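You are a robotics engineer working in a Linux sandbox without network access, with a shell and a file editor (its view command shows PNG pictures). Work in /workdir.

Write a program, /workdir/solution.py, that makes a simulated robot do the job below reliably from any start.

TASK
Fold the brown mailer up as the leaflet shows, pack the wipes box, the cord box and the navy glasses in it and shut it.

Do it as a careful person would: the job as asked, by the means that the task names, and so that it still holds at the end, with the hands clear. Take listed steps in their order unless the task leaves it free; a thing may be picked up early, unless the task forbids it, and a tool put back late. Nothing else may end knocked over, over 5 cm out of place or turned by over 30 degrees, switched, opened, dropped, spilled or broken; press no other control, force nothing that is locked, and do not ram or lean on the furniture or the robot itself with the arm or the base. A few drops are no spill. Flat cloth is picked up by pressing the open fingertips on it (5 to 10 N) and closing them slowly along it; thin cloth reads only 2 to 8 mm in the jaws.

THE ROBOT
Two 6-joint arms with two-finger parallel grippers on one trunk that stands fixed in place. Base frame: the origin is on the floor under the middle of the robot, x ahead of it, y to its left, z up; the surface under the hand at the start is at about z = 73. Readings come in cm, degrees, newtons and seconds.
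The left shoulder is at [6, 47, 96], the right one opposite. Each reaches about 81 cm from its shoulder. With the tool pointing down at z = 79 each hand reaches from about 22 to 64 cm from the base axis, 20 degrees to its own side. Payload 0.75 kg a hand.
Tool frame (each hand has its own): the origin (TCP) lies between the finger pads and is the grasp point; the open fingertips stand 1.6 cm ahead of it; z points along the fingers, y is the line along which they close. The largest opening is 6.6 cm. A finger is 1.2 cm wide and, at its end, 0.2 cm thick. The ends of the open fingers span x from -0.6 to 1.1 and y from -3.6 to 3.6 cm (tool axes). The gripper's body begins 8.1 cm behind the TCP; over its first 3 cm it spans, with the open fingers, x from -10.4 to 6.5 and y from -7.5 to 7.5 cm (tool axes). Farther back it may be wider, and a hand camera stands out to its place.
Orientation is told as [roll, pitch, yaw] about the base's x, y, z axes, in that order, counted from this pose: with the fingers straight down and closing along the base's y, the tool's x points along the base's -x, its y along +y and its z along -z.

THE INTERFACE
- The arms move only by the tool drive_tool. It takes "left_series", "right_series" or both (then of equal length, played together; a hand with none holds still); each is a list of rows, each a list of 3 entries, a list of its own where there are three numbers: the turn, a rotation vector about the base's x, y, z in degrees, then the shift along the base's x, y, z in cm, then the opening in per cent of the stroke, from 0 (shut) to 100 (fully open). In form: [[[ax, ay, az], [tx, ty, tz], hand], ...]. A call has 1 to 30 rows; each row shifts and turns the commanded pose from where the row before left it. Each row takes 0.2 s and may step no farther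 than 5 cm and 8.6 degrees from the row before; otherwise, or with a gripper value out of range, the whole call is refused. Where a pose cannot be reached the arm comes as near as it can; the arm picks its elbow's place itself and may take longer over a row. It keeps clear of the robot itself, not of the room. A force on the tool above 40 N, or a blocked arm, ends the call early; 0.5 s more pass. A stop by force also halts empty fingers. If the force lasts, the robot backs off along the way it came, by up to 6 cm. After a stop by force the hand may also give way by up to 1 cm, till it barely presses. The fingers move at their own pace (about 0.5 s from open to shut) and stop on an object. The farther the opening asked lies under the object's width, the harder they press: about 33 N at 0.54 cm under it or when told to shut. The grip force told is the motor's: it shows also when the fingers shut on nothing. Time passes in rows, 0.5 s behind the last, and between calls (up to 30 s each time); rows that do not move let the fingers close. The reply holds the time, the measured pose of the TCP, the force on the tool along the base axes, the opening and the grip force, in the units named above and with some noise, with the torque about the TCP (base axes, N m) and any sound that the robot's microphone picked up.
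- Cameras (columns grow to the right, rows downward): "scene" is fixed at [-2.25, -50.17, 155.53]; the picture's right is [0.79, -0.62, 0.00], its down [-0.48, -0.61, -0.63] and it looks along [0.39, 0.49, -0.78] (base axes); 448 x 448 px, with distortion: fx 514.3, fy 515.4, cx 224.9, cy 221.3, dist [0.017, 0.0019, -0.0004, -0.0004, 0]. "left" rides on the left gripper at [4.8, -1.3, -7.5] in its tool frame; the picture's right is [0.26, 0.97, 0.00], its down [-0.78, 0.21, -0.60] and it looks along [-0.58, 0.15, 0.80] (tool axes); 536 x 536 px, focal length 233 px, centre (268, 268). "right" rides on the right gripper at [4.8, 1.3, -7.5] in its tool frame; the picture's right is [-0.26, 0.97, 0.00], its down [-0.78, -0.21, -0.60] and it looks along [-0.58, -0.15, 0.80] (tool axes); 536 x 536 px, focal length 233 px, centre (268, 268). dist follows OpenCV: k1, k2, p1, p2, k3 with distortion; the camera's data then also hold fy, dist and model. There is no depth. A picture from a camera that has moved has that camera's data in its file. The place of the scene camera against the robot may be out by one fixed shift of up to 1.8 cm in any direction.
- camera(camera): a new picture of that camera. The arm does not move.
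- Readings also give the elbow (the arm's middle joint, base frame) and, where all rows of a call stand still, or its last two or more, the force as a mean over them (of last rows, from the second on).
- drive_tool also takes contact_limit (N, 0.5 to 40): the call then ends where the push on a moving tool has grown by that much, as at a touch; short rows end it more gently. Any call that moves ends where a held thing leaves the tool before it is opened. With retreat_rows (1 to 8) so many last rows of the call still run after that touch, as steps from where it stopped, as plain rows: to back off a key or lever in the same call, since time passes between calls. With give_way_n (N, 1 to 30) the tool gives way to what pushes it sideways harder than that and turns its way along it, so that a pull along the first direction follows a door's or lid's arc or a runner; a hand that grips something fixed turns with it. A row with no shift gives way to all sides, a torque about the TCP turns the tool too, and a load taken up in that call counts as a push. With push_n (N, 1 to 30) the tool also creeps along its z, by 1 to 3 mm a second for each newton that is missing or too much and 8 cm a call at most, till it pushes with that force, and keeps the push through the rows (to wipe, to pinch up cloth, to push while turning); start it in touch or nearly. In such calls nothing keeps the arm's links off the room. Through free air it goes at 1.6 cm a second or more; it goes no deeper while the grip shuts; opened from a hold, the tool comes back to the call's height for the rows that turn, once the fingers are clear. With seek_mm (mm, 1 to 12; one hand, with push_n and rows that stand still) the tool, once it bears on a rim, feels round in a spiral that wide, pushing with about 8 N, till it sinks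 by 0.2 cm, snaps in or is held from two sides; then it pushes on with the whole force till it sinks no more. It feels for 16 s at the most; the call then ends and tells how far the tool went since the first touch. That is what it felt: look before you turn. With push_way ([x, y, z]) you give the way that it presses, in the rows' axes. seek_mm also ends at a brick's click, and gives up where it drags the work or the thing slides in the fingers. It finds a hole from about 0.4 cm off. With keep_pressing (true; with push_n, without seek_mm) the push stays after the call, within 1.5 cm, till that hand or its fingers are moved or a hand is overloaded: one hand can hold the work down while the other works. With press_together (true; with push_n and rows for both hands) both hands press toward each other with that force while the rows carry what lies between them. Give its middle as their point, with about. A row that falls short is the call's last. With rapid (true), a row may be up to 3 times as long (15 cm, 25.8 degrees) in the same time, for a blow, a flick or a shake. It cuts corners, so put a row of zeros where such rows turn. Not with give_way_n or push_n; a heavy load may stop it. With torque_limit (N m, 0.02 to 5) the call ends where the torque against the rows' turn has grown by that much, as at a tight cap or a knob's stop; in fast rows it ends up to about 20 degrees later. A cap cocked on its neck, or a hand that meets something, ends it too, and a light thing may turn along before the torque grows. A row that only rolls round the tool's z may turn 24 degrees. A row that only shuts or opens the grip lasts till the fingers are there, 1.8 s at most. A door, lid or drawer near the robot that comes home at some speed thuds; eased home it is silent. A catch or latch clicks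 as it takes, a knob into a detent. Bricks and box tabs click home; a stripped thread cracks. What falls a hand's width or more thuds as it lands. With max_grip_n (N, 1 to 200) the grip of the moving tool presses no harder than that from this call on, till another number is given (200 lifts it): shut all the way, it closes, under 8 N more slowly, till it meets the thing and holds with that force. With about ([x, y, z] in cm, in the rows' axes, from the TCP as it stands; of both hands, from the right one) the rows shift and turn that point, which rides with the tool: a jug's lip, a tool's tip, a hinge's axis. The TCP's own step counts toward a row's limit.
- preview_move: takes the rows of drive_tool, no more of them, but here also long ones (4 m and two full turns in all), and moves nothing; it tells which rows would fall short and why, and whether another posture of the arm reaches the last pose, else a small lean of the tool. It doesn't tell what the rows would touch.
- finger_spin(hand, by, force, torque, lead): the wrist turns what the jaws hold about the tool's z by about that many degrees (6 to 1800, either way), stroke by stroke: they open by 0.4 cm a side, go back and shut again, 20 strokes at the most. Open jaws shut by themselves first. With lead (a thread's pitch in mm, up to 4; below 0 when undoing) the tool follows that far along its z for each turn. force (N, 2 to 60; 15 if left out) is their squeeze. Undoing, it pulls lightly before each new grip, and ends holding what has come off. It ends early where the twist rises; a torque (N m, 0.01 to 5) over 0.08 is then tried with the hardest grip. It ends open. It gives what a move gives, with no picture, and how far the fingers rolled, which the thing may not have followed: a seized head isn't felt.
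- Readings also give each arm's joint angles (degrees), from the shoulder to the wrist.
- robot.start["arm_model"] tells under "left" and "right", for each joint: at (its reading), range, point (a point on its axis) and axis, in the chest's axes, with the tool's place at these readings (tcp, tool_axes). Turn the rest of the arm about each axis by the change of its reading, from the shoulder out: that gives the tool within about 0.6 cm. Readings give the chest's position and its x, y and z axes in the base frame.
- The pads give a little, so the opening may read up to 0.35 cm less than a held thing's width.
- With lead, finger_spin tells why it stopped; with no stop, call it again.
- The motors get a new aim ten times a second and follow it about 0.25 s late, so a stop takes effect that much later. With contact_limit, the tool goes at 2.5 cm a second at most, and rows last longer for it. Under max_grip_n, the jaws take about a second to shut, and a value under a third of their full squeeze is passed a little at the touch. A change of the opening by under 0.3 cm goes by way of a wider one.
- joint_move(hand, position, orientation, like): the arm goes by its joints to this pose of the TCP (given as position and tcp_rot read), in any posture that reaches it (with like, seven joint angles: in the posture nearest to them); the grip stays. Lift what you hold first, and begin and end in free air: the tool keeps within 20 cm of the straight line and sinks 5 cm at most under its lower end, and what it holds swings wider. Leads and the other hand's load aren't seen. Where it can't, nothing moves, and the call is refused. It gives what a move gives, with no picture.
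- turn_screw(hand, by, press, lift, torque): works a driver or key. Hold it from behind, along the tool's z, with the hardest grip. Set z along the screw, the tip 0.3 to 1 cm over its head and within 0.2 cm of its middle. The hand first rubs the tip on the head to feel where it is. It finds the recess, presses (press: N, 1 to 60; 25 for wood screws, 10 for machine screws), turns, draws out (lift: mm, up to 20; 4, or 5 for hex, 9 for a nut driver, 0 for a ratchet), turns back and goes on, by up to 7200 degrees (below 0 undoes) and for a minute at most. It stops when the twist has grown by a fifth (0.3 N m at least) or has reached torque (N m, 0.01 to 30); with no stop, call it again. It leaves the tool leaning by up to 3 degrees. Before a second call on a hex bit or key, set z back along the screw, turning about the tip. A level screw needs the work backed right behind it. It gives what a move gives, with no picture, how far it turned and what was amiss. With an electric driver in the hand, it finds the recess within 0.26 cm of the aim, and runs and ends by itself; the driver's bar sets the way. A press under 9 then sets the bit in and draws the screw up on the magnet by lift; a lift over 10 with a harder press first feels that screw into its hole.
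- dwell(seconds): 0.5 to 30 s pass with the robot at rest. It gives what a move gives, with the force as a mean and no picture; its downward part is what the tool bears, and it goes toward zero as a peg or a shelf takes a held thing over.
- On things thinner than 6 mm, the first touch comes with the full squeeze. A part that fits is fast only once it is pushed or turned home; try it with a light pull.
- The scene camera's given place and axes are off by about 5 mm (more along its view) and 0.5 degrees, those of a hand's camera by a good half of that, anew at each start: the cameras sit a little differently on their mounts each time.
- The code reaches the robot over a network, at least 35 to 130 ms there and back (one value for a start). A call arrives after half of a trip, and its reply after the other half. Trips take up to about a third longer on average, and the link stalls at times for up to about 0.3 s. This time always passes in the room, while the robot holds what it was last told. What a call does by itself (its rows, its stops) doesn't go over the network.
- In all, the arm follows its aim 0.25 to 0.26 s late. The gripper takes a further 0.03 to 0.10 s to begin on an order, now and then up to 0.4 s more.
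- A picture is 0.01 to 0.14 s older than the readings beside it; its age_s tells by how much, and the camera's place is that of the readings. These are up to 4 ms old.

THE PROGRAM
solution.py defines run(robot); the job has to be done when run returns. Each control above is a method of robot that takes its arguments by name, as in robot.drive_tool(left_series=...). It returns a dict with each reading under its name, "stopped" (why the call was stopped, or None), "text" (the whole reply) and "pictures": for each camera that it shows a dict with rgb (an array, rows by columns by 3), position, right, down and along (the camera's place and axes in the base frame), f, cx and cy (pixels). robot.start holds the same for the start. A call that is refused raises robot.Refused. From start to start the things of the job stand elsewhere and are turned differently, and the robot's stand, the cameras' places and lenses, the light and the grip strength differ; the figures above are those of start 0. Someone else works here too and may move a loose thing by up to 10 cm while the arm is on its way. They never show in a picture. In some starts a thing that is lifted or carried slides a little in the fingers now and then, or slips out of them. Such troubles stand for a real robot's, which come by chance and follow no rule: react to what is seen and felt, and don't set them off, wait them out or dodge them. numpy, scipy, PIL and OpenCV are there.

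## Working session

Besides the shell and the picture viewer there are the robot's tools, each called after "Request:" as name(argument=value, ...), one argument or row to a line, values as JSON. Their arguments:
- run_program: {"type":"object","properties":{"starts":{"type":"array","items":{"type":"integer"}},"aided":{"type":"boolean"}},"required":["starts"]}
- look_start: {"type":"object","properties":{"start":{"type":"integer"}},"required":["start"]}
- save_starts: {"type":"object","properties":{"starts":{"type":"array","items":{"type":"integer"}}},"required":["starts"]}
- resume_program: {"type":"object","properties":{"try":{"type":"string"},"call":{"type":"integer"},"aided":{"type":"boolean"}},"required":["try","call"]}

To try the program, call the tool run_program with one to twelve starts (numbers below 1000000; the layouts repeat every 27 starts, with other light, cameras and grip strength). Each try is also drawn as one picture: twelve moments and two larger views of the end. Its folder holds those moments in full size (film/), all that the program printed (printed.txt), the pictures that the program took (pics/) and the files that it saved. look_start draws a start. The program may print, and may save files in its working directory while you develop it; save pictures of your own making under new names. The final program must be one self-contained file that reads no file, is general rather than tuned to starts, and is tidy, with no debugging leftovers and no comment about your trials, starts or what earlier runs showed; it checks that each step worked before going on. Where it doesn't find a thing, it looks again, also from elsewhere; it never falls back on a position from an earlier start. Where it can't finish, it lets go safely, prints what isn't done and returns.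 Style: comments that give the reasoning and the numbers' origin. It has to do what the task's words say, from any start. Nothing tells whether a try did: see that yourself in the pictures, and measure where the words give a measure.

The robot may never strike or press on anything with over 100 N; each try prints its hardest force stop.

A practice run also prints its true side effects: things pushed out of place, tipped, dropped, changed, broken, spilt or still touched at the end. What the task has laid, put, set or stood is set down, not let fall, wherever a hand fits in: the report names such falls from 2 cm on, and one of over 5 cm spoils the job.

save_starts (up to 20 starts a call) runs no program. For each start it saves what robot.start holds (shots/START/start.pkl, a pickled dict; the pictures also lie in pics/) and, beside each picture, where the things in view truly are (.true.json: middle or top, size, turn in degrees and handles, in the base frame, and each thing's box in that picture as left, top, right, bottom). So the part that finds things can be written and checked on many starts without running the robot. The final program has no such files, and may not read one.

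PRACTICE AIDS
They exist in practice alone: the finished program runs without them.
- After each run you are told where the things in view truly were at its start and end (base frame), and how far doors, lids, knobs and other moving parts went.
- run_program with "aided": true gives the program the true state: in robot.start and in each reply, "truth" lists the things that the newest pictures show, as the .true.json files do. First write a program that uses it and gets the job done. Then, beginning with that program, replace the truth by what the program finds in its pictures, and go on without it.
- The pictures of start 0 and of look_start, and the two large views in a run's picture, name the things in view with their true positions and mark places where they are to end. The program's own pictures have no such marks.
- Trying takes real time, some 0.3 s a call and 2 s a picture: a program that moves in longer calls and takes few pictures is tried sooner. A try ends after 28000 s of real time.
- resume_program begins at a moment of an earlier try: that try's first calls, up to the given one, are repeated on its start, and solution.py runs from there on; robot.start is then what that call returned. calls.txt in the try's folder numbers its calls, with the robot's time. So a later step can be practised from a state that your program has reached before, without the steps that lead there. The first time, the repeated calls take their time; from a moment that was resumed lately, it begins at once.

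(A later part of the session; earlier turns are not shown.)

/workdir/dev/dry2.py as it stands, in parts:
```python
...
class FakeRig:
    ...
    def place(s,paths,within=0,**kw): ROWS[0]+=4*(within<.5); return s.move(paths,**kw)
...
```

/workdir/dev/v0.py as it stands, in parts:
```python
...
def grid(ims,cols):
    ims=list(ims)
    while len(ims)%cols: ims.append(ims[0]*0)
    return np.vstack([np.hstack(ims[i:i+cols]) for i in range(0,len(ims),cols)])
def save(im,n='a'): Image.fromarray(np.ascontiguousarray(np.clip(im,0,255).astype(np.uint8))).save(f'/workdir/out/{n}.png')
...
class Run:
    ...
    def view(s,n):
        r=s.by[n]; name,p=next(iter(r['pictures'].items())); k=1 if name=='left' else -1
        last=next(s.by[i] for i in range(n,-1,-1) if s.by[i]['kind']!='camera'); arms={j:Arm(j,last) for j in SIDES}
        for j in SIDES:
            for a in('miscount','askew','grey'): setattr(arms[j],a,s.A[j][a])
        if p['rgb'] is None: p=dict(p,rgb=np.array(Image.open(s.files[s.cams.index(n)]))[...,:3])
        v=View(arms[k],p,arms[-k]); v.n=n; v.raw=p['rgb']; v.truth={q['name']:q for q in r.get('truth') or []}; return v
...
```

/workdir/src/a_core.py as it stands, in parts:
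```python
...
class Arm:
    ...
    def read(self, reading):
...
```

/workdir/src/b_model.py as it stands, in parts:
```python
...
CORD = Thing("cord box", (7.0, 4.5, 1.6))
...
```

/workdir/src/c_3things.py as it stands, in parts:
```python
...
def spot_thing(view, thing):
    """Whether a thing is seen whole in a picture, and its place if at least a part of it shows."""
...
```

```bash
cd /workdir && cat dev/calls.py | head -30; for x in "75_30 302 305" "75_33 318 321" "75_37 335 338" "75_37 280 282" "75_28 284 286" "75_31 281 283" "75_27 369 371" "75_38 342 344"; do echo $x; python3 dev/calls.py $x | cut -c1-220; done
```

```text
# calls.py RUN a b : per call truth + hand state
exec(open('/workdir/dev/v0.py').read())
R=Run(sys.argv[1]); a,b=int(sys.argv[2]),int(sys.argv[3]); t=None; old=None
for r in R.L:
    T={q['name']:q for q in r.get('truth') or []}
    if 'brown mailer' in T or t: t=true_mailer(T,t)
    if a<=r['n']<=b and r['kind']!='camera':
        o=f"{r['n']} t{r['time_s']:.0f}"
        f0,f1=R.frame; c=rot_z(f1[2]-f0[2])@(t.centre-vec(*f0[:2],73))+vec(*f1[:2],73); m=Mailer(*c[:2],t.yaw+f1[2]-f0[2],t.angles)
        for k in SIDES:
            arm=Arm(k,r); arm.miscount=R.A[k]['miscount']; p=arm.pose()
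            o+=f" {arm.name[0]}{((p.tip-m.centre)@m.axes).round(1)} F{(arm.force@m.axes).round().astype(int)}"
        print(' '.join((o+' '+show(m,old)+f" tilt{T.get('brown mailer',{}).get('tilt')}").split()).replace('[ ','[')); old=m
75_30 302 305
302 t633 l[-0. 3.1 0.4] F[2 0 21] r[-0.7 -21.1 1.9] F[-6 -7 11] M(38.4,-2.9,-1.1) f=87 b=89 l=-19 beL=85 feL=91 beR=86 feR=90 iR=18 tilt0
303 t634 l[-0. 3.1 0.4] F[2 -1 20] r[-0.7 -21.1 1.9] F[-9 -9 15] M(38.4,-2.9,-1.1) tilt0
304 t638 l[-0. 3.1 0.4] F[-1 1 24] r[0.2 -6.7 10.3] F[-1 -2 2] M(38.4,-2.9,-1.1) beR=88 oR=75 tR=14 iR=72 tilt0
305 t643 l[-0. 3.1 0.4] F[0 0 22] r[-0.5 -4.3 7.6] F[-1 2 13] M(38.4,-2.9,-1.1) f=90 feR=110 oR=77 tR=12 iR=106 tilt0
75_33 318 321
318 t689 l[-0.2 3.1 0.2] F[-1 1 24] r[-0.5 -20.9 1.8] F[-1 -1 0] M(38.7,-0.9,-0.2) f=87 b=89 l=-19 beL=86 feL=95 beR=88 feR=90 iR=16 tilt0
319 t690 l[-0.2 3.1 0.2] F[0 1 24] r[-0.3 -21. 1.9] F[-1 0 -2] M(38.7,-0.9,-0.2) tilt0
320 t694 l[-0.2 3.1 0.2] F[1 1 23] r[-0.2 -6.9 10.4] F[-2 -3 3] M(38.7,-0.9,-0.2) oR=72 tR=14 iR=70 tilt0
321 t699 l[-0.1 3.1 0.2] F[1 0 22] r[-0.6 -4.5 7.6] F[-1 0 12] M(38.7,-0.9,-0.2) f=89 feR=107 oR=78 iR=106 tilt0
75_37 335 338
335 t745 l[-0.2 3.1 0.4] F[-2 3 24] r[-0.7 -20.8 1.8] F[-3 -1 0] M(38.4,4.8,2.0) f=88 b=88 l=-19 beL=89 feL=89 oL=90 tL=95 iL=85 beR=87 feR=96 iR=17 tilt0
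336 t746 l[-0.2 3.1 0.4] F[-2 3 24] r[-0.7 -21. 1.8] F[1 1 -1] M(38.4,4.8,2.0) tilt0
337 t751 l[-0.1 3.1 0.4] F[-3 3 25] r[-0.2 -7.1 10.5] F[-1 -3 3] M(38.4,4.8,1.8) oR=72 tR=15 iR=64 tilt0
338 t756 l[-0.1 3.1 0.4] F[-2 2 23] r[-0.8 -4.7 7.7] F[-1 0 14] M(38.4,4.8,1.8) f=90 feR=113 oR=76 tR=14 iR=104 tilt0
75_37 280 282
280 t610 l[-0.4 21. 1.9] F[-1 1 1] r[-0.2 -2.9 0.3] F[1 -1 24] M(38.5,4.8,1.1) f=88 b=89 l=-19 beL=86 feL=90 iL=15 beR=88 feR=96 tilt0
281 t615 l[-0.4 7.1 10.2] F[-1 2 1] r[-0.2 -2.9 0.3] F[0 0 24] M(38.5,4.8,1.1) beL=90 oL=90 tL=4 iL=20 tilt0
282 t620 l[-0.6 5.2 7.2] F[0 0 9] r[-0.2 -2.9 0.3] F[1 0 23] M(38.5,4.7,1.1) tL=99 iL=35 tilt0
75_28 284 286
284 t605 l[-0.6 21.1 1.8] F[1 0 -2] r[-0. -3.2 0.4] F[0 -2 25] M(38.3,3.0,1.0) f=88 b=88 l=-19 beL=88 feL=91 iL=19 beR=86 feR=95 tilt0
285 t610 l[-0.4 7. 10.2] F[-2 4 1] r[-0. -3.2 0.4] F[0 -1 25] M(38.3,3.0,1.0) beL=90 oL=90 tL=5 iL=24 tilt0
286 t615 l[-0.8 5. 7.1] F[-1 0 9] r[-0. -3.2 0.4] F[1 0 24] M(38.3,3.0,1.0) feL=89 oL=84 tL=58 iL=74 tilt0
75_31 281 283
281 t619 l[-0.6 21. 1.9] F[4 -1 6] r[-0.2 -3.3 0.3] F[1 0 24] M(38.6,1.0,1.5) f=88 b=89 l=-18 beL=86 feL=90 iL=16 beR=86 feR=95 tilt0
282 t624 l[-0.6 7.1 10. ] F[-2 4 4] r[-0.2 -3.3 0.3] F[1 -1 23] M(38.6,1.0,1.5) beL=90 oL=90 tL=7 iL=21 tilt0
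283 t628 l[-1.1 4.9 7. ] F[-1 0 9] r[-0.2 -3.3 0.3] F[1 -1 22] M(38.6,1.0,1.5) oL=86 tL=68 iL=69 tilt0
75_27 369 371
369 t782 l[-0.2 3. 0.3] F[-1 0 22] r[-0.6 -21.1 1.8] F[-3 -6 6] M(38.7,1.2,0.8) f=88 b=89 l=-19 beL=89 feL=89 oL=90 tL=92 iL=88 beR=86 feR=93 iR=16 tilt0
370 t787 l[-0.2 3. 0.3] F[-1 1 22] r[-0.4 -6.9 10.2] F[-2 -4 1] M(38.7,1.2,0.8) oR=90 tR=6 iR=23 tilt0
371 t792 l[-0.2 3. 0.3] F[0 0 23] r[-0.7 -5.1 7. ] F[-3 -3 9] M(38.7,1.2,0.8) beR=89 feR=89 oR=88 tR=98 iR=36 tilt0
75_38 342 344
342 t732 l[-0.2 3.2 0.2] F[-2 4 26] r[-0.4 -20.8 1.9] F[-6 -7 14] M(38.7,0.6,0.7) f=87 b=89 l=-19 beL=89 feL=89 oL=90 tL=94 iL=86 beR=85 feR=91 iR=17 tilt0
343 t737 l[-0.2 3.2 0.2] F[-3 3 28] r[-0.5 -7.1 9.8] F[-1 -2 2] M(38.7,0.6,0.7) oR=90 tR=3 iR=20 tilt0
344 t741 l[-0.2 3.2 0.3] F[-2 3 26] r[-0.6 -5. 7.1] F[-2 -2 14] M(38.7,0.6,0.7) beR=89 feR=89 oR=89 tR=99 iR=37 tilt0
```

```bash
cd /workdir && cat src/b_model.py | sed -n 1,150p; cat dev/geo.py; cat dev/ed.py
```

```text
# ---------------------------------------------------------------- the mailer
# Its own axes: u toward the lid, v to the left, z up, from the middle of the base on the table.
# The outlines were measured on pictures of the flat blank.

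TABLE = 73.0
CARD = 0.3
HALF_DEPTH, HALF_WIDTH = 5.15, 9.83     # the base's creases
WALL = 6.3                              # from a wall's foot crease to its top
EAR_CREASE, WING_CREASE, TUCK_CREASE = 9.48, 8.7, 21.41
SIDE_END = 22.9                         # the free edge of an inner wall

# A panel hangs on its parent by a crease that lies `at` from the middle in the direction `out`.
Panel = namedtuple("Panel", "parent out at outline")


def cut_blank():
    def box(u0, u1, v):
        return np.array([(u0, -v), (u1, -v), (u1, v), (u0, v)], float)

    panels = {
        # The base's angle is how far the lid's weight tips the whole blank backward.
        "base": Panel(None, -X, -HALF_DEPTH, box(-HALF_DEPTH, HALF_DEPTH, HALF_WIDTH)),
        "front": Panel("base", -X, HALF_DEPTH, box(-11.47, -HALF_DEPTH, EAR_CREASE)),
        "back": Panel("base", X, HALF_DEPTH, box(HALF_DEPTH, 11.45, EAR_CREASE)),
        "lid": Panel("back", X, 11.45, box(11.45, TUCK_CREASE, WING_CREASE)),
        "tuck": Panel("lid", X, TUCK_CREASE, np.array([
            (TUCK_CREASE, -8.25), (25.3, -8.25), (26.55, -7.7), (27.08, -6.3),
            (27.08, 6.3), (26.55, 7.7), (25.3, 8.25), (TUCK_CREASE, 8.25)])),
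    }
    ear = np.array([(5.45, EAR_CREASE), (11.25, EAR_CREASE), (11.12, 11.7), (9.68, 14.25), (5.45, 14.25)])
    for side in SIDES:
        for name, parent, at, outline in (
                ("back ear", "back", EAR_CREASE, ear),
                ("front ear", "front", EAR_CREASE, ear[::-1] * (-1, 1)),
                ("outer", "base", HALF_WIDTH, [(-5.28, HALF_WIDTH), (5.28, HALF_WIDTH), (5.28, 16.12), (-5.28, 16.12)]),
                ("top", ("outer", side), 16.12, [(-4.85, 16.12), (4.85, 16.12), (4.85, 16.82), (-4.85, 16.82)]),
                ("inner", ("top", side), 16.82, [(-4.85, 16.82), (4.85, 16.82), (4.58, SIDE_END), (-4.58, SIDE_END)]),
                ("wing", "lid", WING_CREASE, [(11.7, WING_CREASE), (20.8, WING_CREASE), (18.83, 14.07),
                                              (15.95, 14.07), (13.9, 12.67), (12.35, 10.85)])):
            panels[name, side] = Panel(parent, Y * side, at, (np.array(outline) * (1, side))[::side])
    return panels


PANELS = cut_blank()
SLABS = {name: np.array([(*corner, z) for corner in panel.outline for z in (0, CARD)]) for name, panel in PANELS.items()}


@cache
def borders(name):
    """The outward normal of each edge of a panel, and the edge's distance from the origin."""
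    outline = PANELS[name].outline
    edges = np.roll(outline, -1, 0) - outline
    normals = edges[:, ::-1] * (1, -1) / np.linalg.norm(edges, axis=1)[:, None]
    return normals, (outline * normals).sum(1, keepdims=True)


def beyond(name, points):
    """How far points of the flat blank lie outside a panel; below zero within it."""
    normals, distances = borders(name)
    return (normals @ points[:, :2].T - distances).max(0)


def strip(side):
    """The three panels that are rolled into a side wall."""
    return ("outer", side), ("top", side), ("inner", side)


class Mailer:
    """Where the mailer lies, and how far each crease is folded."""

    def __init__(self, x, y, yaw, angles=None):
        self.centre, self.yaw, self.axes = vec(x, y, TABLE), yaw, rot_z(yaw)
        self.angles = {**dict.fromkeys(PANELS, 0.0), **(angles or {})}

    def folded(self, angles):
        return Mailer(*self.centre[:2], self.yaw, {**self.angles, **angles})

    def toward(self, x, y, share):
        """The mailer a share of the way to lying square at a place."""
        return Mailer(*(self.centre[:2] * (1 - share) + vec(x, y) * share), self.yaw * (1 - share), self.angles)

    @cached_property
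    def frames(self):
        """For each panel, the turn and shift that take it from the flat blank to its place."""
        frames = {}
        for name, panel in PANELS.items():
            angle = self.angles[name]
            fold = rot_y(-angle * panel.out[0]) if panel.out[0] else rot_x(angle * panel.out[1])
            pivot = panel.out * panel.at + Z * CARD / 2
            axes, origin = frames.get(panel.parent, (self.axes, self.centre))
            frames[name] = axes @ fold, origin + axes @ (pivot - fold @ pivot)
        return frames

    def point(self, panel, u, v, z=CARD / 2):
        """Where a point of the flat blank now is, in the mailer's own axes."""
        axes, origin = self.frames[panel]
        return (axes @ vec(u, v, z) + origin - self.centre) @ self.axes

    def corners(self):
        """For each panel, the corners of both its faces."""
        return [SLABS[name] @ axes.T + origin for name, (axes, origin) in self.frames.items()]

    def distance(self, points):
        """How near the nearest of the points comes to the card."""
        nearest = np.inf
        for name, (axes, origin) in self.frames.items():
            flat = (points - origin) @ axes
            nearest = min(nearest, np.hypot(np.maximum(beyond(name, flat), 0), flat[:, 2] - CARD / 2).min())
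        return nearest - CARD / 2

    def pose(self, side, point, axes, gap=0.0, push=(0, 0, 0), spot=(0, 0, 0)):
        """A hand's pose from the mailer's axes, given for the left hand and mirrored for the right.

        `spot` is the part of the hand that is to be at the point, from between the fingertips.
        """
        mirror = np.diag([1.0, side, 1.0])
        frame = self.axes @ mirror
        return Pose(self.centre + frame @ (vec(*point) - axes @ vec(*spot)), frame @ axes @ mirror,
                    gap, frame @ vec(*push))

    def on(self, side, panel, point, axes, gap=0.0, push=(0, 0, 0)):
        """The same for a hand that rides on a panel: point and axes are those on the flat blank."""
        fold = self.axes.T @ self.frames[panel][0]
        return self.pose(side, self.point(panel, *point), fold @ axes, gap, push)


def aim(heading, dip, roll=0.0):
    """Tool axes with the fingers toward a heading, dipped below the level, closing on the level.

    The camera is then under the hand and its motor block on top; `roll` turns about the fingers.
    """
    return rot_z(heading) @ rot_y(dip) @ FLANGE @ rot_z(roll)


# ---------------------------------------------------------------- the things to pack

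Thing = namedtuple("Thing", "name size")
WIPES = Thing("wipes box", (7.5, 5.0, 1.6))
CORD = Thing("cord box", (7.0, 4.5, 1.6))
GLASSES = Thing("navy glasses", (13.7, 4.7, 2.7))
THINGS = (WIPES, CORD, GLASSES)
Place = namedtuple("Place", "foot yaw")
exec(open('/workdir/dev/v0.py').read())
from scipy.spatial import ConvexHull
@cache
def dense(side,gap):
    P=[];H=[]
    for part in hand_parts(side,Pose(np.zeros(3),np.eye(3),gap)):
        h=ConvexHull(part); H.append(np.unique(h.equations.round(5),axis=0))
        for t in part[h.simplices]:
            n=int(max(np.linalg.norm(t-np.roll(t,1,0),axis=1))/.5)+1
            P+=[(t[0]*i+t[1]*j+t[2]*(n-i-j))/n for i in range(n+1) for j in range(n+1-i)]
    P=np.array(P); C=np.vstack(hand_parts(side,Pose(np.zeros(3),np.eye(3),gap)))
    return np.vstack([C,P[np.unique(np.round(P/.8),axis=0,return_index=True)[1]]]),H
def dpts(side,pose,behind=0):
    P=dense(side,round(pose.gap,1))[0]; return P[P[:,2]<=-behind]@pose.axes.T+pose.tip
def hh(sa,a,sb,b):
    Q=(dpts(sa,a)-b.tip)@b.axes
    return min((Q@h[:,:3].T+h[:,3]).max(1).min() for h in dense(sb,round(b.gap,1))[1])
def slack(side,pose):
    q=solve_joints(side,pose.tip-pose.axes[:,2]*TIP,pose.axes); return min((q-JOINT_LOW).min(),(JOINT_HIGH-q).min(),q[2]-14,q[4]-14)
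def fore(side,pose):
    q=solve_joints(side,pose.tip-pose.axes[:,2]*TIP,pose.axes); p=chain(side,q)[2]; return np.linspace(p[2],p[3],10)
def sub(p,*pairs):
    import glob
    p=glob.glob('/workdir/src/'+p+'*')[0] if '/' not in p else '/workdir/'+p; s=open(p).read()
    for a,b in zip(pairs[::2],pairs[1::2]):
        if isinstance(a,tuple):
            i=s.index(a[0]); j=s.index(a[1],i) if a[1] else len(s); s=s[:i]+b+s[j:]
        else:
            assert a in s,('missing',a[:70]); s=s.replace(a,b)
    open(p,'w').write(s)
```

```bash
cd /workdir && ./r 75_34 "fold_ear(1, 'back') 0" 14 230; echo; ./r 75_33 "fold_ear(-1, 'front') 0" 16 230; echo; ./r 75_38 "raise_front(1,) 0" 16 230; echo; ./r 75_27 "raise_front(1,) 0" 24 230
```

```text
218 == fold_ear(1, 'back') 0 t446 |
222 held: r p[-0.1 -3.1 0.4] e[0.1 0.1 0.1] F[-2 -3 25] g0.0 |
224 look fit0.82 err(-0.1,-0.0,0) : |
225 !! an arm was stopped t465 l p[10.2 12.2 1.6] e[0.6 0.2 0.4] F[-4 3 6] g0.0 r p[-0.1 -3.1 0.4] e[0.1 0.1 0.1] F[-1 0 22] g0.0 |
236 look fit0.87 err(-0.1,-0.1,1) : | M(38.5,0.8,0.9)
236 == fold_ear(1, 'back') 1 t481 |
238 held: r p[-0. -3.2 0.4] e[0.1 0. 0.1] F[-1 -1 23] g0.0 |
240 look fit0.83 err(-0.1,-0.0,1) : |
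241 !! an arm was stopped t497 l p[10.2 12.2 1.6] e[0.5 0.3 0.5] F[-5 3 8] g0.0 r p[-0. -3.3 0.4] e[0.2 0. 0.1] F[0 0 22] g0.0 |
252 look fit0.87 err(-0.0,-0.1,0) : |
252 == fold_ear(1, 'back') 2 t512 |
254 held: r p[-0.1 -3.1 0.4] e[0.1 0.1 0.1] F[-1 -1 24] g0.0 | M(38.6,1.0,0.9)
256 look fit0.83 err(-0.0,-0.1,1) : |
257 !! an arm was stopped t528 l p[10.6 12.5 1.7] e[0.9 0.5 0.5] F[-3 4 10] g0.0 r p[-0.1 -3.2 0.4] e[0.1 0.1 0.1] F[0 -1 23] g0.0 |

233 == fold_ear(-1, 'front') 0 t502 |
236 !! an arm was stopped t513 l p[-0.1 3. 0.3] e[0. 0.1 -0.1] F[0 -1 20] g0.0 r p[-10.2 -11.8 1.2] e[-0.4 0.1 -0.1] F[-6 -6 3] g0.0 | f=82 feR=-46
247 look fit0.86 err(-0.1,-0.0,0) : | feR=-40
247 == fold_ear(-1, 'front') 1 t529 |
249 held: l p[-0.2 3.2 0.2] e[-0. -0. -0.1] F[-1 3 23] g0.0 |
251 look fit0.84 err(0.1,0.1,0) : |
253 !! an arm was stopped t548 l p[-0.3 3. 0.2] e[-0. -0.1 -0.1] F[0 3 24] g0.0 r p[-9.9 -12.2 1.2] e[-0.2 -0.4 -0.2] F[-4 -5 5] g0.0 | f=80
264 look fit0.86 err(-0.0,-0.1,0) : |
264 == fold_ear(-1, 'front') 2 t564 |
266 held: l p[-0.1 3.2 0.3] e[0. -0. -0.1] F[0 -1 21] g0.0 |
268 look fit0.84 err(0.1,0.1,0) : |
273 160: r p[-4.5 -6. 2.1] e[-0.5 0.6 0.2] F[3 1 0] g0.0 | M(38.6,-0.9,-0.6) f=68 feR=172
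279 look fit0.84 err(0.0,0.1,-0) : | f=72 feR=95
279 == right_wall(-1, 'front') 0 t603 |
283 gripped: r p[-3.2 -9.5 3.9] e[0. -0.2 0.1] F[-1 -2 0] g0.2 | feR=90
284 pushed: r p[-2.4 -9.6 3.3] e[0. 0. 0.] F[-1 0 0] g0.17 | f=87

116 == raise_front(1,) 0 t210 |
118 !! an arm was stopped t221 l p[-8.7 5. 0.3] e[0. 0.3 -0.5] F[-2 5 5] g6.42 r p[3.4 -0.8 0.6] e[0.1 0.2 0.2] F[0 1 24] g0.0 |
129 look fit0.86 err(-0.0,0.2,0) : |
129 == raise_front(1,) 1 t239 |
132 held: r p[3. -1.2 0.6] e[0.2 0.2 0.2] F[0 -3 24] g0.0 |
134 look fit0.92 err(-0.1,0.0,0) : |
139 135: l p[1.2 4.8 5.5] e[-0.5 -0.2 -0.3] F[-4 1 2] g6.45 | M(37.9,0.7,0.7) f=131
140 flat 10: l p[2.7 4.8 3.4] e[-0.5 -0.2 -0. ] F[-10 7 19] g6.39 | f=159 feL=-69 feR=-69
141 flat: l p[2.8 4.8 3.3] e[-0.4 -0.2 -0.1] F[-6 2 12] g6.42 | feL=-74 feR=-74
148 look fit0.88 err(-0.1,0.0,-0) : | f=89 feL=-38 feR=-38
148 == crease_back(1,) 0 t290 |
152 held: r p[0.2 -16.6 1.1] e[0.2 0.2 0.1] F[-7 -4 24] g6.45 | M(38.2,1.2,0.6)
154 look fit0.87 err(0.0,0.0,-0) : |
158 140: l p[-9.7 6.5 8.9] e[0. 0.1 -0.1] F[1 1 2] g0.0 r p[-0.1 -17.1 1.1] e[0.2 0.2 0.1] F[-6 -4 22] g6.45 | l=30
164 look fit0.84 err(-0.0,0.1,-0) : | b=64 l=18
164 == press_back(1,) 0 t326 |

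133 == raise_front(1,) 0 t234 |
  # 137 ['stopped in row 3 (right hand): the force on the tool passed its limit at 40 N (the readings are from after the stop); the commanded pose is now the measured one']
137 !! halted t247 l p[-7.9 4.5 1.1] e[0. 0. 0.] F[1 0 0] g6.6 r p[3.3 -0.8 0.5] e[0. 0. 0.] F[1 0 -1] g0.0 | M(38.3,0.8,1.8)
138 135: l p[-7.9 4.5 1.1] e[-0. 0. -0.] F[1 -2 0] g6.6 | M(38.2,0.7,1.6)
138 flat 10: l p[-7.9 4.5 1.1] e[-0. 0. -0.] F[1 -2 0] g6.6 |
138 flat: l p[-7.9 4.5 1.1] e[-0. 0. -0.] F[1 -2 0] g6.6 |
145 look fit0.82 err(-0.0,-0.2,0) : | M(42.9,-0.6,-13.0) f=14 b=23 l=15
145 !! the mailer has got away from the holding hand t266 l p[-10.3 16.4 20.8] e[0. 0. 0.] F[3 -1 0] g6.6 r p[-0.8 -0.7 0.4] e[1. -0.8 0.1] F[4 -2 7] g0.0 |
155 look fit0.85 err(-0.1,-0.0,0) : |
155 == raise_front(1,) 1 t283 |
158 dragged: l p[-8.1 15.4 0.4] e[-0.2 0.3 0.1] F[5 1 8] g0.0 r p[-1.4 -14.2 0.4] e[-0.1 -0.3 0. ] F[3 -3 6] g0.0 | M(39.3,0.8,-3.2)
166 look fit0.84 err(-0.1,0.0,0) : | M(39.1,0.8,-3.2)
169 held: r p[3. -1.4 0.4] e[0.2 -0.1 0. ] F[-3 -6 24] g0.0 |
171 look fit0.92 err(-0.0,-0.1,0) : |
176 135: l p[1.4 5. 5.4] e[-0.4 0. -0.4] F[-5 2 4] g6.4 | M(39.2,0.9,-3.7) f=134
177 flat 10: l p[2.8 5. 3.4] e[-0.5 -0. -0.1] F[-11 6 17] g6.37 | f=161 feL=-76 feR=-76
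178 flat: l p[2.8 5. 3.4] e[-0.4 -0. -0.1] F[-10 5 15] g6.4 |
185 look fit0.88 err(-0.1,-0.1,0) : | f=90 feL=-40 feR=-40
185 == crease_back(1,) 0 t362 |
188 held: r p[0. -16.8 0.9] e[0. 0. -0.] F[-5 -2 25] g6.6 | M(39.3,1.0,-4.1)
190 look fit0.88 err(-0.1,-0.1,0) : |
194 140: l p[-9.4 6.4 9.4] e[0.2 -0. 0.1] F[1 -1 2] g0.0 r p[0.1 -16.9 0.9] e[0.1 0.1 -0.1] F[-4 -4 27] g6.6 | l=29
200 look fit0.82 err(-0.1,-0.1,0) : | b=63 l=18
200 == press_back(1,) 0 t397 |
```

```bash
cd /workdir && ./r 75_27 "pack('wipes box',) 0" 44 200; echo; ./r 75_28 "pack('wipes box',) 0" 14 230; echo;  ./r 75_28 "shut_lid(-1,) 0" 14 230;
```

```text
409 == pack('wipes box',) 0 t869 |
  412 wipes box at [ 59.6 -16.4] 114 err [0.29 0.16] 4
  414 wipes box at [ 59.4 -16.4] 112 err [0.09 0.16] 2
414 aside Place(foot=([56., -16., 73.]), yaw=112): |
  418 wipes box at [ 56.  -16.2] 112 err [0.19 0.06] 2
418 == pack('wipes box',) 1 t894 |
425 look fit0.87 err(-0.1,-0.0,0) iR+4: |
  428 wipes box at [ 56.  -16.2] 110 err [0.19 0.06] 0
432 hover True [-0.2 0.2]: |
  432 wipes box at [ 55.8 -16. ] 112 err [-0.01  0.26] 2
436 hover True [0. -0.2]: |
  436 wipes box at [ 55.8 -16. ] 112 err [-0.01  0.26] 2
440 grip: r p[16.9 -17.4 0.3] e[-0.2 0. -0.3] F[-2 -1 1] g4.97 |
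445 look fit0.84 err(-0.2,-0.1,0) iR+4: |
449 set: r p[0.1 -3.3 0.5] e[-0.2 -0.2 -0.4] F[-1 -3 0] g4.94 |
458 look fit0.84 err(-0.1,-0.0,0) tR-4 iR+4: |
458 == pack('cord box',) 0 t958 |
  461 cord box at [60.4 19.2] 86 err [-0.06  0.16] -1
464 hover False [0.2 -0.8]: |
  464 cord box at [60.4 19.2] 86 err [-0.06  0.16] -1
467 hover False [0.2 -1. ]: |
  467 cord box at [60.4 19.2] 86 err [-0.06  0.16] -1
470 !! an arm was stopped t982 l p[21.6 17.9 1.7] e[0. 0. 0.] F[3 -2 -1] g6.6 r p[0.9 -17.7 21.3] e[-0.1 -0. 0. ] F[0 0 -1] g6.55 |
479 look fit0.85 err(-0.1,-0.0,0) tR-4 iR+4: |
479 == pack('cord box',) 1 t990 |
485 look fit0.84 err(-0.1,-0.0,0) tR-4 iR+4: |
  488 cord box at [60.4 19.2] 90 err [-0.06  0.16] 3
491 hover False [0. -0.8]: |
  491 cord box at [60.4 19.2] 90 err [-0.06  0.16] 3
494 hover False [0.6 -0.6]: |
  494 cord box at [60.4 19.2] 90 err [-0.06  0.16] 3
499 grip: l p[22.1 17.7 0.5] e[-0.1 -0. -0.1] F[-1 0 2] g4.5 |
503 look fit0.80 err(-0.1,0.1,-0) tR-4 iR+4: |
507 set: l p[0.2 3.1 0.7] e[-0.1 0. -0.2] F[-2 4 4] g4.45 |
517 look fit0.85 err(-0.1,-0.0,0) tR-4 iR+4: | M(38.7,1.0,0.6)
517 == pack('navy glasses',) 0 t1051 |
  520 navy glasses at [ 34.6 -34.2] 36 err [0.11 0.03] 1
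522 hover True [0. 0.]: |
  522 navy glasses at [ 34.6 -34.2] 36 err [0.11 0.03] 1
524 hover True [0. -0.2]: |
  524 navy glasses at [ 34.6 -34.2] 36 err [0.11 0.03] 1
527 grip: r p[-1.9 -33.1 0.8] e[0. 0.1 -0.1] F[-1 -1 1] g4.5 |
531 look fit0.67 err(-0.1,-0.1,0) tR-4 iR+4: |
535 set: r p[0.4 -3.4 3.2] e[-0. -0.2 0.1] F[0 1 1] g4.5 |

388 == pack('wipes box',) 0 t839 |
  391 wipes box at [ 56.2 -20.6] 24 err [-0.04 -0.17] 2
393 hover True [0.4 0.2]: |
  393 wipes box at [ 56.6 -20.4] 22 err [0.36 0.03] 0
397 hover True [-0.2 -0.2]: |
  397 wipes box at [ 56.6 -20.4] 22 err [0.36 0.03] 0
404 grip: r p[18.2 -24. 0.7] e[0.3 -0.1 0.1] F[-1 -1 0] g4.92 |
408 look fit0.83 err(0.1,-0.0,-0) tR-5 iR+5: |
  # 412 ['stopped in row 11 (right hand): the held thing left the tool; the commanded pose is now the measured one']
412 !! an arm was stopped t877 l p[2. 17.5 21.4] e[0. 0. 0.] F[0 1 1] g6.58 r p[0.6 -2.8 2.4] e[0. 0. 0.] F[-2 -1 3] g3.85 | M(38.4,3.6,1.8)
423 look fit0.88 err(0.0,-0.1,-0) tR-5 iR+5: | M(39.2,3.3,6.4)
423 == pack('wipes box',) 1 t896 |
425 dragged: l p[-1. 9.7 6.4] e[0.5 0.8 -0.9] F[-1 0 2] g0.0 r p[-4.1 -8.5 7.1] e[-0.7 0.3 -0.2] F[4 3 6] g0.0 | M(38.7,2.7,3.7)
432 look fit0.87 err(-0.1,-0.0,0) tR-5 iR+5: | M(38.8,2.5,2.1)

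576 == shut_lid(-1,) 0 t1208 |
580 held: l p[-1.7 9.1 7.3] e[-0. 0.1 -0.1] F[0 -1 22] g4.62 |
582 look fit0.86 err(0.0,0.0,1) tR-5 iR+5: |
586 112: r p[-0.6 -1. 9.8] e[0.2 -0. 0.1] F[-5 -3 4] g6.09 | l=52 t=113
  # 587 ['stopped in row 18 (right hand): the held thing left the tool; the commanded pose is now the measured one']
588 entered: r p[-1.7 -1. 8.4] e[0.5 0. 0.7] F[-2 0 2] g4.58 | M(39.7,3.0,1.8) l=67 wL=99
589 76: r p[-2.4 -1. 9.4] e[1.1 0. 1.2] F[-1 -2 4] g6.03 | t=66 wL=103
591 shut: r p[-2.9 -1. 8.1] e[0.8 -0. 1.1] F[0 0 10] g6.01 | l=85 t=52 wL=97
598 look fit0.86 err(-0.1,-0.0,0) iR+4: | M(39.1,2.8,0.8) l=46 t=55
598 == shut_lid(-1,) 1 t1248 |
601 held: l p[-1.6 8.8 7.3] e[0.1 -0.2 -0.1] F[0 0 18] g4.65 |
603 look fit0.88 err(-0.0,0.0,0) tL-5 iL+6 iR+4: |
607 112: r p[-0.7 -1. 10. ] e[0.1 -0. 0.3] F[-5 -2 3] g6.08 | l=59 t=104 wL=102
608 entered: r p[-1.9 -1.2 8.3] e[0.3 -0.2 0.6] F[-1 0 2] g4.33 | M(39.5,2.9,2.8) l=75 t=100 tL=95 wL=123
```

```bash
cd /workdir && ./r 75_38 "calibrated" 10 200; ./r 75_38 "pack('cord box',) 0" 6 200; cat src/c_3things.py; cat dev/v0.py
```

```text
25 calibrated: | M(32.5,-5.2,-7.2)
37 spot (1, 1) cost 0.0: |
37 == lift_lid(1,) 0 t50 |
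39 dragged: l p[4.3 18.8 0.3] e[-0.2 0. -0. ] F[3 -5 8] g0.0 r p[8.1 -5.1 0.5] e[0.6 -0.4 0.2] F[-1 -9 16] g0.0 | M(31.7,0.3,0.7)
47 look fit0.86 err(-0.1,0.1,-0) : | M(31.5,0.3,0.7)
50 held: r p[10. 1.5 0.5] e[0. 0.3 0.2] F[-3 -2 25] g0.0 | M(31.7,0.5,0.7)
52 look fit0.85 err(-0.1,-0.1,-0) : |
56 touch: l p[18.3 8.2 0.8] e[0.3 -0.2 0.3] F[0 0 1] g6.6 |
58 up: l p[14.8 8.6 5.6] e[-0.2 0.4 -0.3] F[8 2 2] g6.6 | M(31.5,0.4,1.9) l=43 wL=8
64 look fit0.92 err(-0.0,-0.0,-0) : | l=14 wL=0
413 == pack('cord box',) 0 t868 |
441 !! the cord box was not found t910 l p[8.8 11.1 16.8] e[0. -0.1 0.1] F[-1 2 1] g6.6 r p[-1.4 -53.7 17.3] e[0. 0. 0.] F[2 0 1] g6.6 |
450 look fit0.85 err(-0.1,0.2,0) tR-4 iR+5: |
450 == pack('cord box',) 1 t924 |
456 look fit0.85 err(-0.1,0.2,0) tR-4 iR+5: |
482 !! the cord box was not found t972 l p[8.6 11.3 16.8] e[0.1 -0.1 0. ] F[-2 2 -1] g6.6 r p[4.5 -52.9 17.1] e[0. 0. 0.] F[0 -1 -1] g6.6 |


# ---------------------------------------------------------------- finding the things

def corners_of(thing, place, margin=0.0):
    half = vec(*thing.size[:2]) / 2 + margin
    return np.array(list(itertools.product(*zip(-half, half), (0, thing.size[2])))) @ rot_z(place.yaw).T + place.foot


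def stencil_of(thing, yaw, slant, cell, half):
    """The thing as it shows on a level plane through its top, from a camera at that slant."""
    def cells(points):
        return ((points[:, :2] - points[:, 2:] * slant) / cell + half)[:, ::-1]

    shape = np.zeros((2 * half + 1,) * 2, np.uint8)
    if thing is GLASSES:
        # Half of the front, from the bridge round one rim and its hinge. It is arched and lies aslant.
        line = np.array([(0, 1.1), (0.9, 1.0), (1.5, 1.85), (2.6, 2.25), (4.2, 2.2), (5.7, 1.5), (6.7, 1.45), (5.9, 1.3),
                         (5.9, 0.2), (5.4, -1.3), (4.5, -2.05), (3.4, -2.25), (2.25, -1.85), (1.3, -0.75), (0.9, 1.0)])
        x, y = np.vstack([line[::-1] * (-1, 1), line]).T
        frame = cells(np.c_[x, y, -0.07 * x - 0.02 * x ** 2] @ rot_z(yaw).T)
        cv2.polylines(shape, [np.round(frame * 8).astype(np.int32)], False, 255, 1, cv2.LINE_AA, 3)
    else:
        paint(shape, cells(corners_of(thing, Place(-thing.size[2] * Z, yaw))))
    around = grown(shape, 5) & (shape == 0)
    return np.float32(shape / shape.sum() - around / around.sum())


def spot_thing(view, thing):
    """Whether a thing is seen whole in a picture, and its place if at least a part of it shows."""
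    cell, half, height = 0.2, 42, 2.05 if thing is GLASSES else thing.size[2]
    xs, ys = np.arange(6, 84, cell), np.arange(-66, 54, cell)
    points = lattice(xs, ys, TABLE + height)
    slants = (view.place - points)[..., :2] / (view.place[2] - TABLE - height)
    seen = sample(view.likeness(thing), view.project(points)) * (np.linalg.norm(slants, axis=2) < 1.5)
    if thing is not GLASSES:
        seen = cv2.morphologyEx(seen, cv2.MORPH_CLOSE, disc(5))     # fills in the white print
    _, _, blobs, middles = cv2.connectedComponentsWithStats(grown(seen > 0.5, 4).astype(np.uint8))
    best = 0.0, None
    for area, (column, row) in zip(blobs[1:, 4] * cell ** 2, middles[1:].astype(int)):
        top, left = row - half - 15, column - half - 15
        if not 30 < area < 250 or min(top, left) < 0 or row + half >= len(xs) or column + half >= len(ys):
            continue
        patch = seen[top:row + half + 16, left:column + half + 16]
        for yaw in range(0, 360 if thing is GLASSES else 180, 2):
            stencil = stencil_of(thing, yaw, slants[row, column], cell, half)
            _, score, _, (j, i) = cv2.minMaxLoc(cv2.matchTemplate(patch, stencil, cv2.TM_CCORR))
            if score > best[0]:
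                best = score, Place(vec(xs[top + i + half], ys[left + j + half], TABLE), yaw)
    score, place = best
    if score < 0.15:
        return False, None
    if thing is GLASSES:
        return score > 0.36, place
    return score > 0.75 and sample(view.clear, view.project(corners_of(thing, place))).mean() > 0.85, place


def lies_inside(view, thing, mailer):
    """Whether a picture shows a thing within the tray's walls: a sixth of a box's top, or a part of the glasses' frame."""
    cell, height = 0.1, CARD + WIPES.size[2] + 2.0 * (thing is GLASSES)
    points = lattice(np.arange(-4.8, 4.8, cell), np.arange(-8.8, 8.8, cell), height) @ mailer.axes.T + mailer.centre
    return sample(view.likeness(thing), view.project(points)).sum() * cell ** 2 > (2.5 if thing is GLASSES else 6)


class Ground:
    """A map of the table top, half a centimetre to the cell."""
    CELL = 0.5
    XS, YS = np.arange(10, 80, CELL), np.arange(-60, 55, CELL)

    def __init__(self, views, mailer, places):
        points = lattice(self.XS, self.YS, TABLE)
        bare = shown = marked = 0
        for view in views:
            pixels, colours = view.project(points), view.colours()
            # Shadows are soft, while things as pale as the table still have sharp edges.
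            sharp = cv2.morphologyEx(cv2.GaussianBlur(colours[..., 1], (0, 0), 1), cv2.MORPH_GRADIENT, np.ones((5, 5)))
            colours, clear = sample(colours, pixels), sample(view.clear, pixels) > 0.99
            steep = np.linalg.norm((points - view.place)[..., :2], axis=2) < view.place[2] - TABLE
            marked = marked + (clear & steep) * (grown(clear & (sample(sharp, pixels) > 0.2), 2) - 0.55)
            grey = clear & (np.ptp(colours, axis=2) < 0.13)
            if grey.any():
                bare = bare + (grey & (abs(colours[..., 1] - np.median(colours[grey, 1]) + 0.2) < 0.45))
                shown = shown + clear
        bare = (bare >= 0.5 * shown) & (shown >= 2)
        own = self.cover(mailer.corners()) | self.cover([corners_of(*item, 2.0) for item in places.items()])
        # The table's top is convex, so it is the hull of the wide bare patches round the blank.
        self.table = np.zeros(bare.shape, np.uint8)
        _, patches = cv2.connectedComponents(grown(~grown(~bare, 4), 4).astype(np.uint8))
        beside = np.setdiff1d(patches[grown(own, 2) & (points[..., 0] > mailer.centre[0])], 0)
        paint(self.table, np.argwhere(np.isin(patches, beside) | self.cover(mailer.corners()[2:5]))[:, ::-1])
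        self.table = self.table > 0
        marked = ~grown(~grown((marked > 0) & ~grown(own, 4) & ~grown(~self.table, 4), 3), 4)
        self.clutter = grown(~grown(~self.table | (bare & ~marked) | grown(own, 3), 2), 2)

    def cover(self, bodies):
        """The cells under convex bodies."""
        mask = np.zeros((len(self.XS), len(self.YS)), np.uint8)
        for corners in bodies:
            paint(mask, (corners[:, 1::-1] - (self.YS[0], self.XS[0])) / self.CELL)
        return mask > 0

    def room_for(self, corners, taken):
        """The points, a centimetre apart, at which a body keeps off the taken cells."""
        stencil = np.zeros((41, 41), np.uint8)
        paint(stencil, corners[:, 1::-1] / self.CELL + 20)
        free = cv2.dilate(taken.astype(np.uint8), stencil, borderValue=1) == 0
        return lattice(self.XS, self.YS, TABLE)[::2, ::2][free[::2, ::2]]
import sys,glob,pickle,zlib,os
exec(''.join(open(f).read() for f in sorted(glob.glob('/workdir/src/[a-c]_*.py'))))
exec(open('/workdir/dev/tr.py').read())
np.set_printoptions(precision=2,suppress=True,linewidth=200)
from PIL import Image
def rundir(run): return sorted(glob.glob('/workdir/runs/%03d_start%s'%(int(str(run).split('_')[0]),(str(run)+'_*').split('_')[1])))[0]
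def runs(n): return ['%d_%s'%(n,d.split('start')[1]) for d in sorted(glob.glob('/workdir/runs/%03d_start*'%n),key=lambda d:int(d.split('start')[1]))]
def load(run): return pickle.load(open(rundir(run)+'/log.pkl','rb'))
def grid(ims,cols):
    ims=list(ims)
    while len(ims)%cols: ims.append(ims[0]*0)
    return np.vstack([np.hstack(ims[i:i+cols]) for i in range(0,len(ims),cols)])
def save(im,n='a'): Image.fromarray(np.ascontiguousarray(np.clip(im,0,255).astype(np.uint8))).save(f'/workdir/out/{n}.png')
LOC={}
def DEV(l): LOC.update(l)
class Run:
    def __init__(s,run):
        s.name=run; s.d=rundir(run); s.L=load(run); S=pickle.load(open(s.d+'/states.pkl','rb')); s.S=S
        b=S[max(S)]; st=pickle.loads(b if b[0]==128 else zlib.decompress(b)); s.A=st[0]
        if os.path.exists(s.d+'/looks.pkl'): s.frame,s.looks=pickle.load(open(s.d+'/looks.pkl','rb'))
        s.cams=[r['n'] for r in s.L if r['kind']=='camera']; s.by={r['n']:r for r in s.L}
        s.files=sorted(glob.glob(s.d+'/pics/*.png'),key=lambda f:int(os.path.basename(f).split('_')[0]))[-len(s.cams):]
        b=S[min(S)]
        if b[0]==128: M=pickle.loads(b)[1]; s.m=Mailer(*M['centre'][:2],M['yaw'])
        else: M=pickle.loads(zlib.decompress(b))[1]; s.m=M and Mailer(*M)
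    def view(s,n):
        r=s.by[n]; name,p=next(iter(r['pictures'].items())); k=1 if name=='left' else -1
        last=next(s.by[i] for i in range(n,-1,-1) if s.by[i]['kind']!='camera'); arms={j:Arm(j,last) for j in SIDES}
        for j in SIDES:
            for a in('miscount','askew','grey'): setattr(arms[j],a,s.A[j][a])
        if p['rgb'] is None: p=dict(p,rgb=np.array(Image.open(s.files[s.cams.index(n)]))[...,:3])
        v=View(arms[k],p,arms[-k]); v.n=n; v.raw=p['rgb']; v.truth={q['name']:q for q in r.get('truth') or []}; return v
    def places(s,upto=40):
        T={}
        for r in s.L[:upto]: T.update({q['name']:q for q in r.get('truth') or []})
        T0={}
        for r in s.L[:24]: T0.update({q['name']:q for q in r.get('truth') or []})
        t=true_mailer(T0); R=rot_z(s.m.yaw-t.yaw)
        return {n:Place(R@(vec(*q['centre'][:2],73)-t.centre)+s.m.centre,q['yaw']+s.m.yaw-t.yaw) for n,q in T.items() if 'yaw' in q and 'centre' in q},T
S66=['66_%d'%s for s in (0,3,4,6,9,10,11,13,17,20,24,26)]
```

```bash
cd /workdir && cat > dev/t20.py <<'E'
exec(open('/workdir/dev/v0.py').read())
R=Run('75_38'); ims=[]
for n in [n for n in R.cams if 413<n<442][:11]:
    v=R.view(n); w,p=spot_thing(v,CORD); print(n,v.place.round(0),w,p and p.foot[:2])
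    if p or n<417: ims.append(cv2.resize(v.raw,(400,400)))
R=Run('75_27')
ims=ims[:3]+[cv2.resize(R.view(n).raw,(400,400)) for n in (461,464,467)]
save(grid(ims,3))
E
python3 dev/t20.py; python3 dev/calls.py 75_27 467 470; python3 dev/calls.py 75_28 404 413 | cut -c1-110; grep -n "'wipes box'\|wipes" runs/075_start28/rep.txt | head -3
```

```text
416 [50.  9. 99.] False [64.6 10.6]
418 [50. 10. 99.] False [64.6 10.8]
421 [ 55. -17.  99.] False None
423 [ 56. -32.  98.] False None
425 [ 35. -33.  99.] False None
427 [ 35. -18.  98.] False None
429 [54. 15. 99.] False None
431 [51. 28. 99.] False None
433 [35. 19. 99.] False None
435 [48.  7. 99.] False [64.8  9.4]
437 [49. -7. 99.] False None
468 t980 l[21.7 17.7 2.3] F[5 -2 -1] r[0.8 -17.7 21.3] F[1 1 -1] M(38.6,1.2,0.6) f=88 b=89 l=-19 beL=89 feL=89 oL=90 tL=92 iL=88 beR=89 feR=89 oR=90 tR=94 iR=86 tilt0
469 t981 l[22.2 17.7 3.4] F[0 1 -1] r[0.8 -17.7 21.3] F[2 0 0] M(38.6,1.2,0.6) tilt0
470 t982 l[21.5 17.9 1.7] F[3 -2 -1] r[0.8 -17.7 21.3] F[0 0 -1] M(38.6,1.2,0.6) tilt0
404 t864 l[2.1 17.5 21.3] F[1 0 -1] r[18.2 -24. 0.7] F[-1 -1 0] M(38.0,2.9,1.8) f=91 b=88 l=-19 beL=89 feL=90 
405 t866 l[2.1 17.5 21.3] F[1 0 -1] r[18.1 -24.1 7.4] F[0 -1 -2] M(38.0,2.9,1.8) tilt0
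406 t870 l[2.1 17.5 21.3] F[1 0 0] r[-1.6 -3.2 9.5] F[-1 -3 0] M(38.0,2.9,2.1) tilt0
409 t872 l[2.1 17.5 21.4] F[1 0 0] r[0.7 -3.3 8.5] F[-1 -3 0] M(38.0,2.9,2.1) tilt0
410 t873 l[2.1 17.5 21.4] F[1 0 -1] r[0.2 -3.2 8.1] F[1 3 -2] M(38.0,2.9,2.1) tilt0
411 t874 l[2.1 17.5 21.4] F[0 0 0] r[0.4 -3. 8.6] F[1 0 -2] M(38.0,2.9,2.1) tilt0
412 t877 l[1.6 16.9 21.4] F[0 1 1] r[0.3 -3.5 2.4] F[-2 -1 3] M(38.4,3.6,1.8) tilt0
413 t883 l[2.2 17.1 21.4] F[0 1 1] r[13.9 -25.1 5.7] F[-1 0 0] M(39.2,3.3,6.4) wR=-2 tilt0
133:388 == pack('wipes box',) 0 t839 |
134:  391 wipes box at [ 56.2 -20.6] 24 err [-0.04 -0.17] 2
136:  393 wipes box at [ 56.6 -20.4] 22 err [0.36 0.03] 0
```

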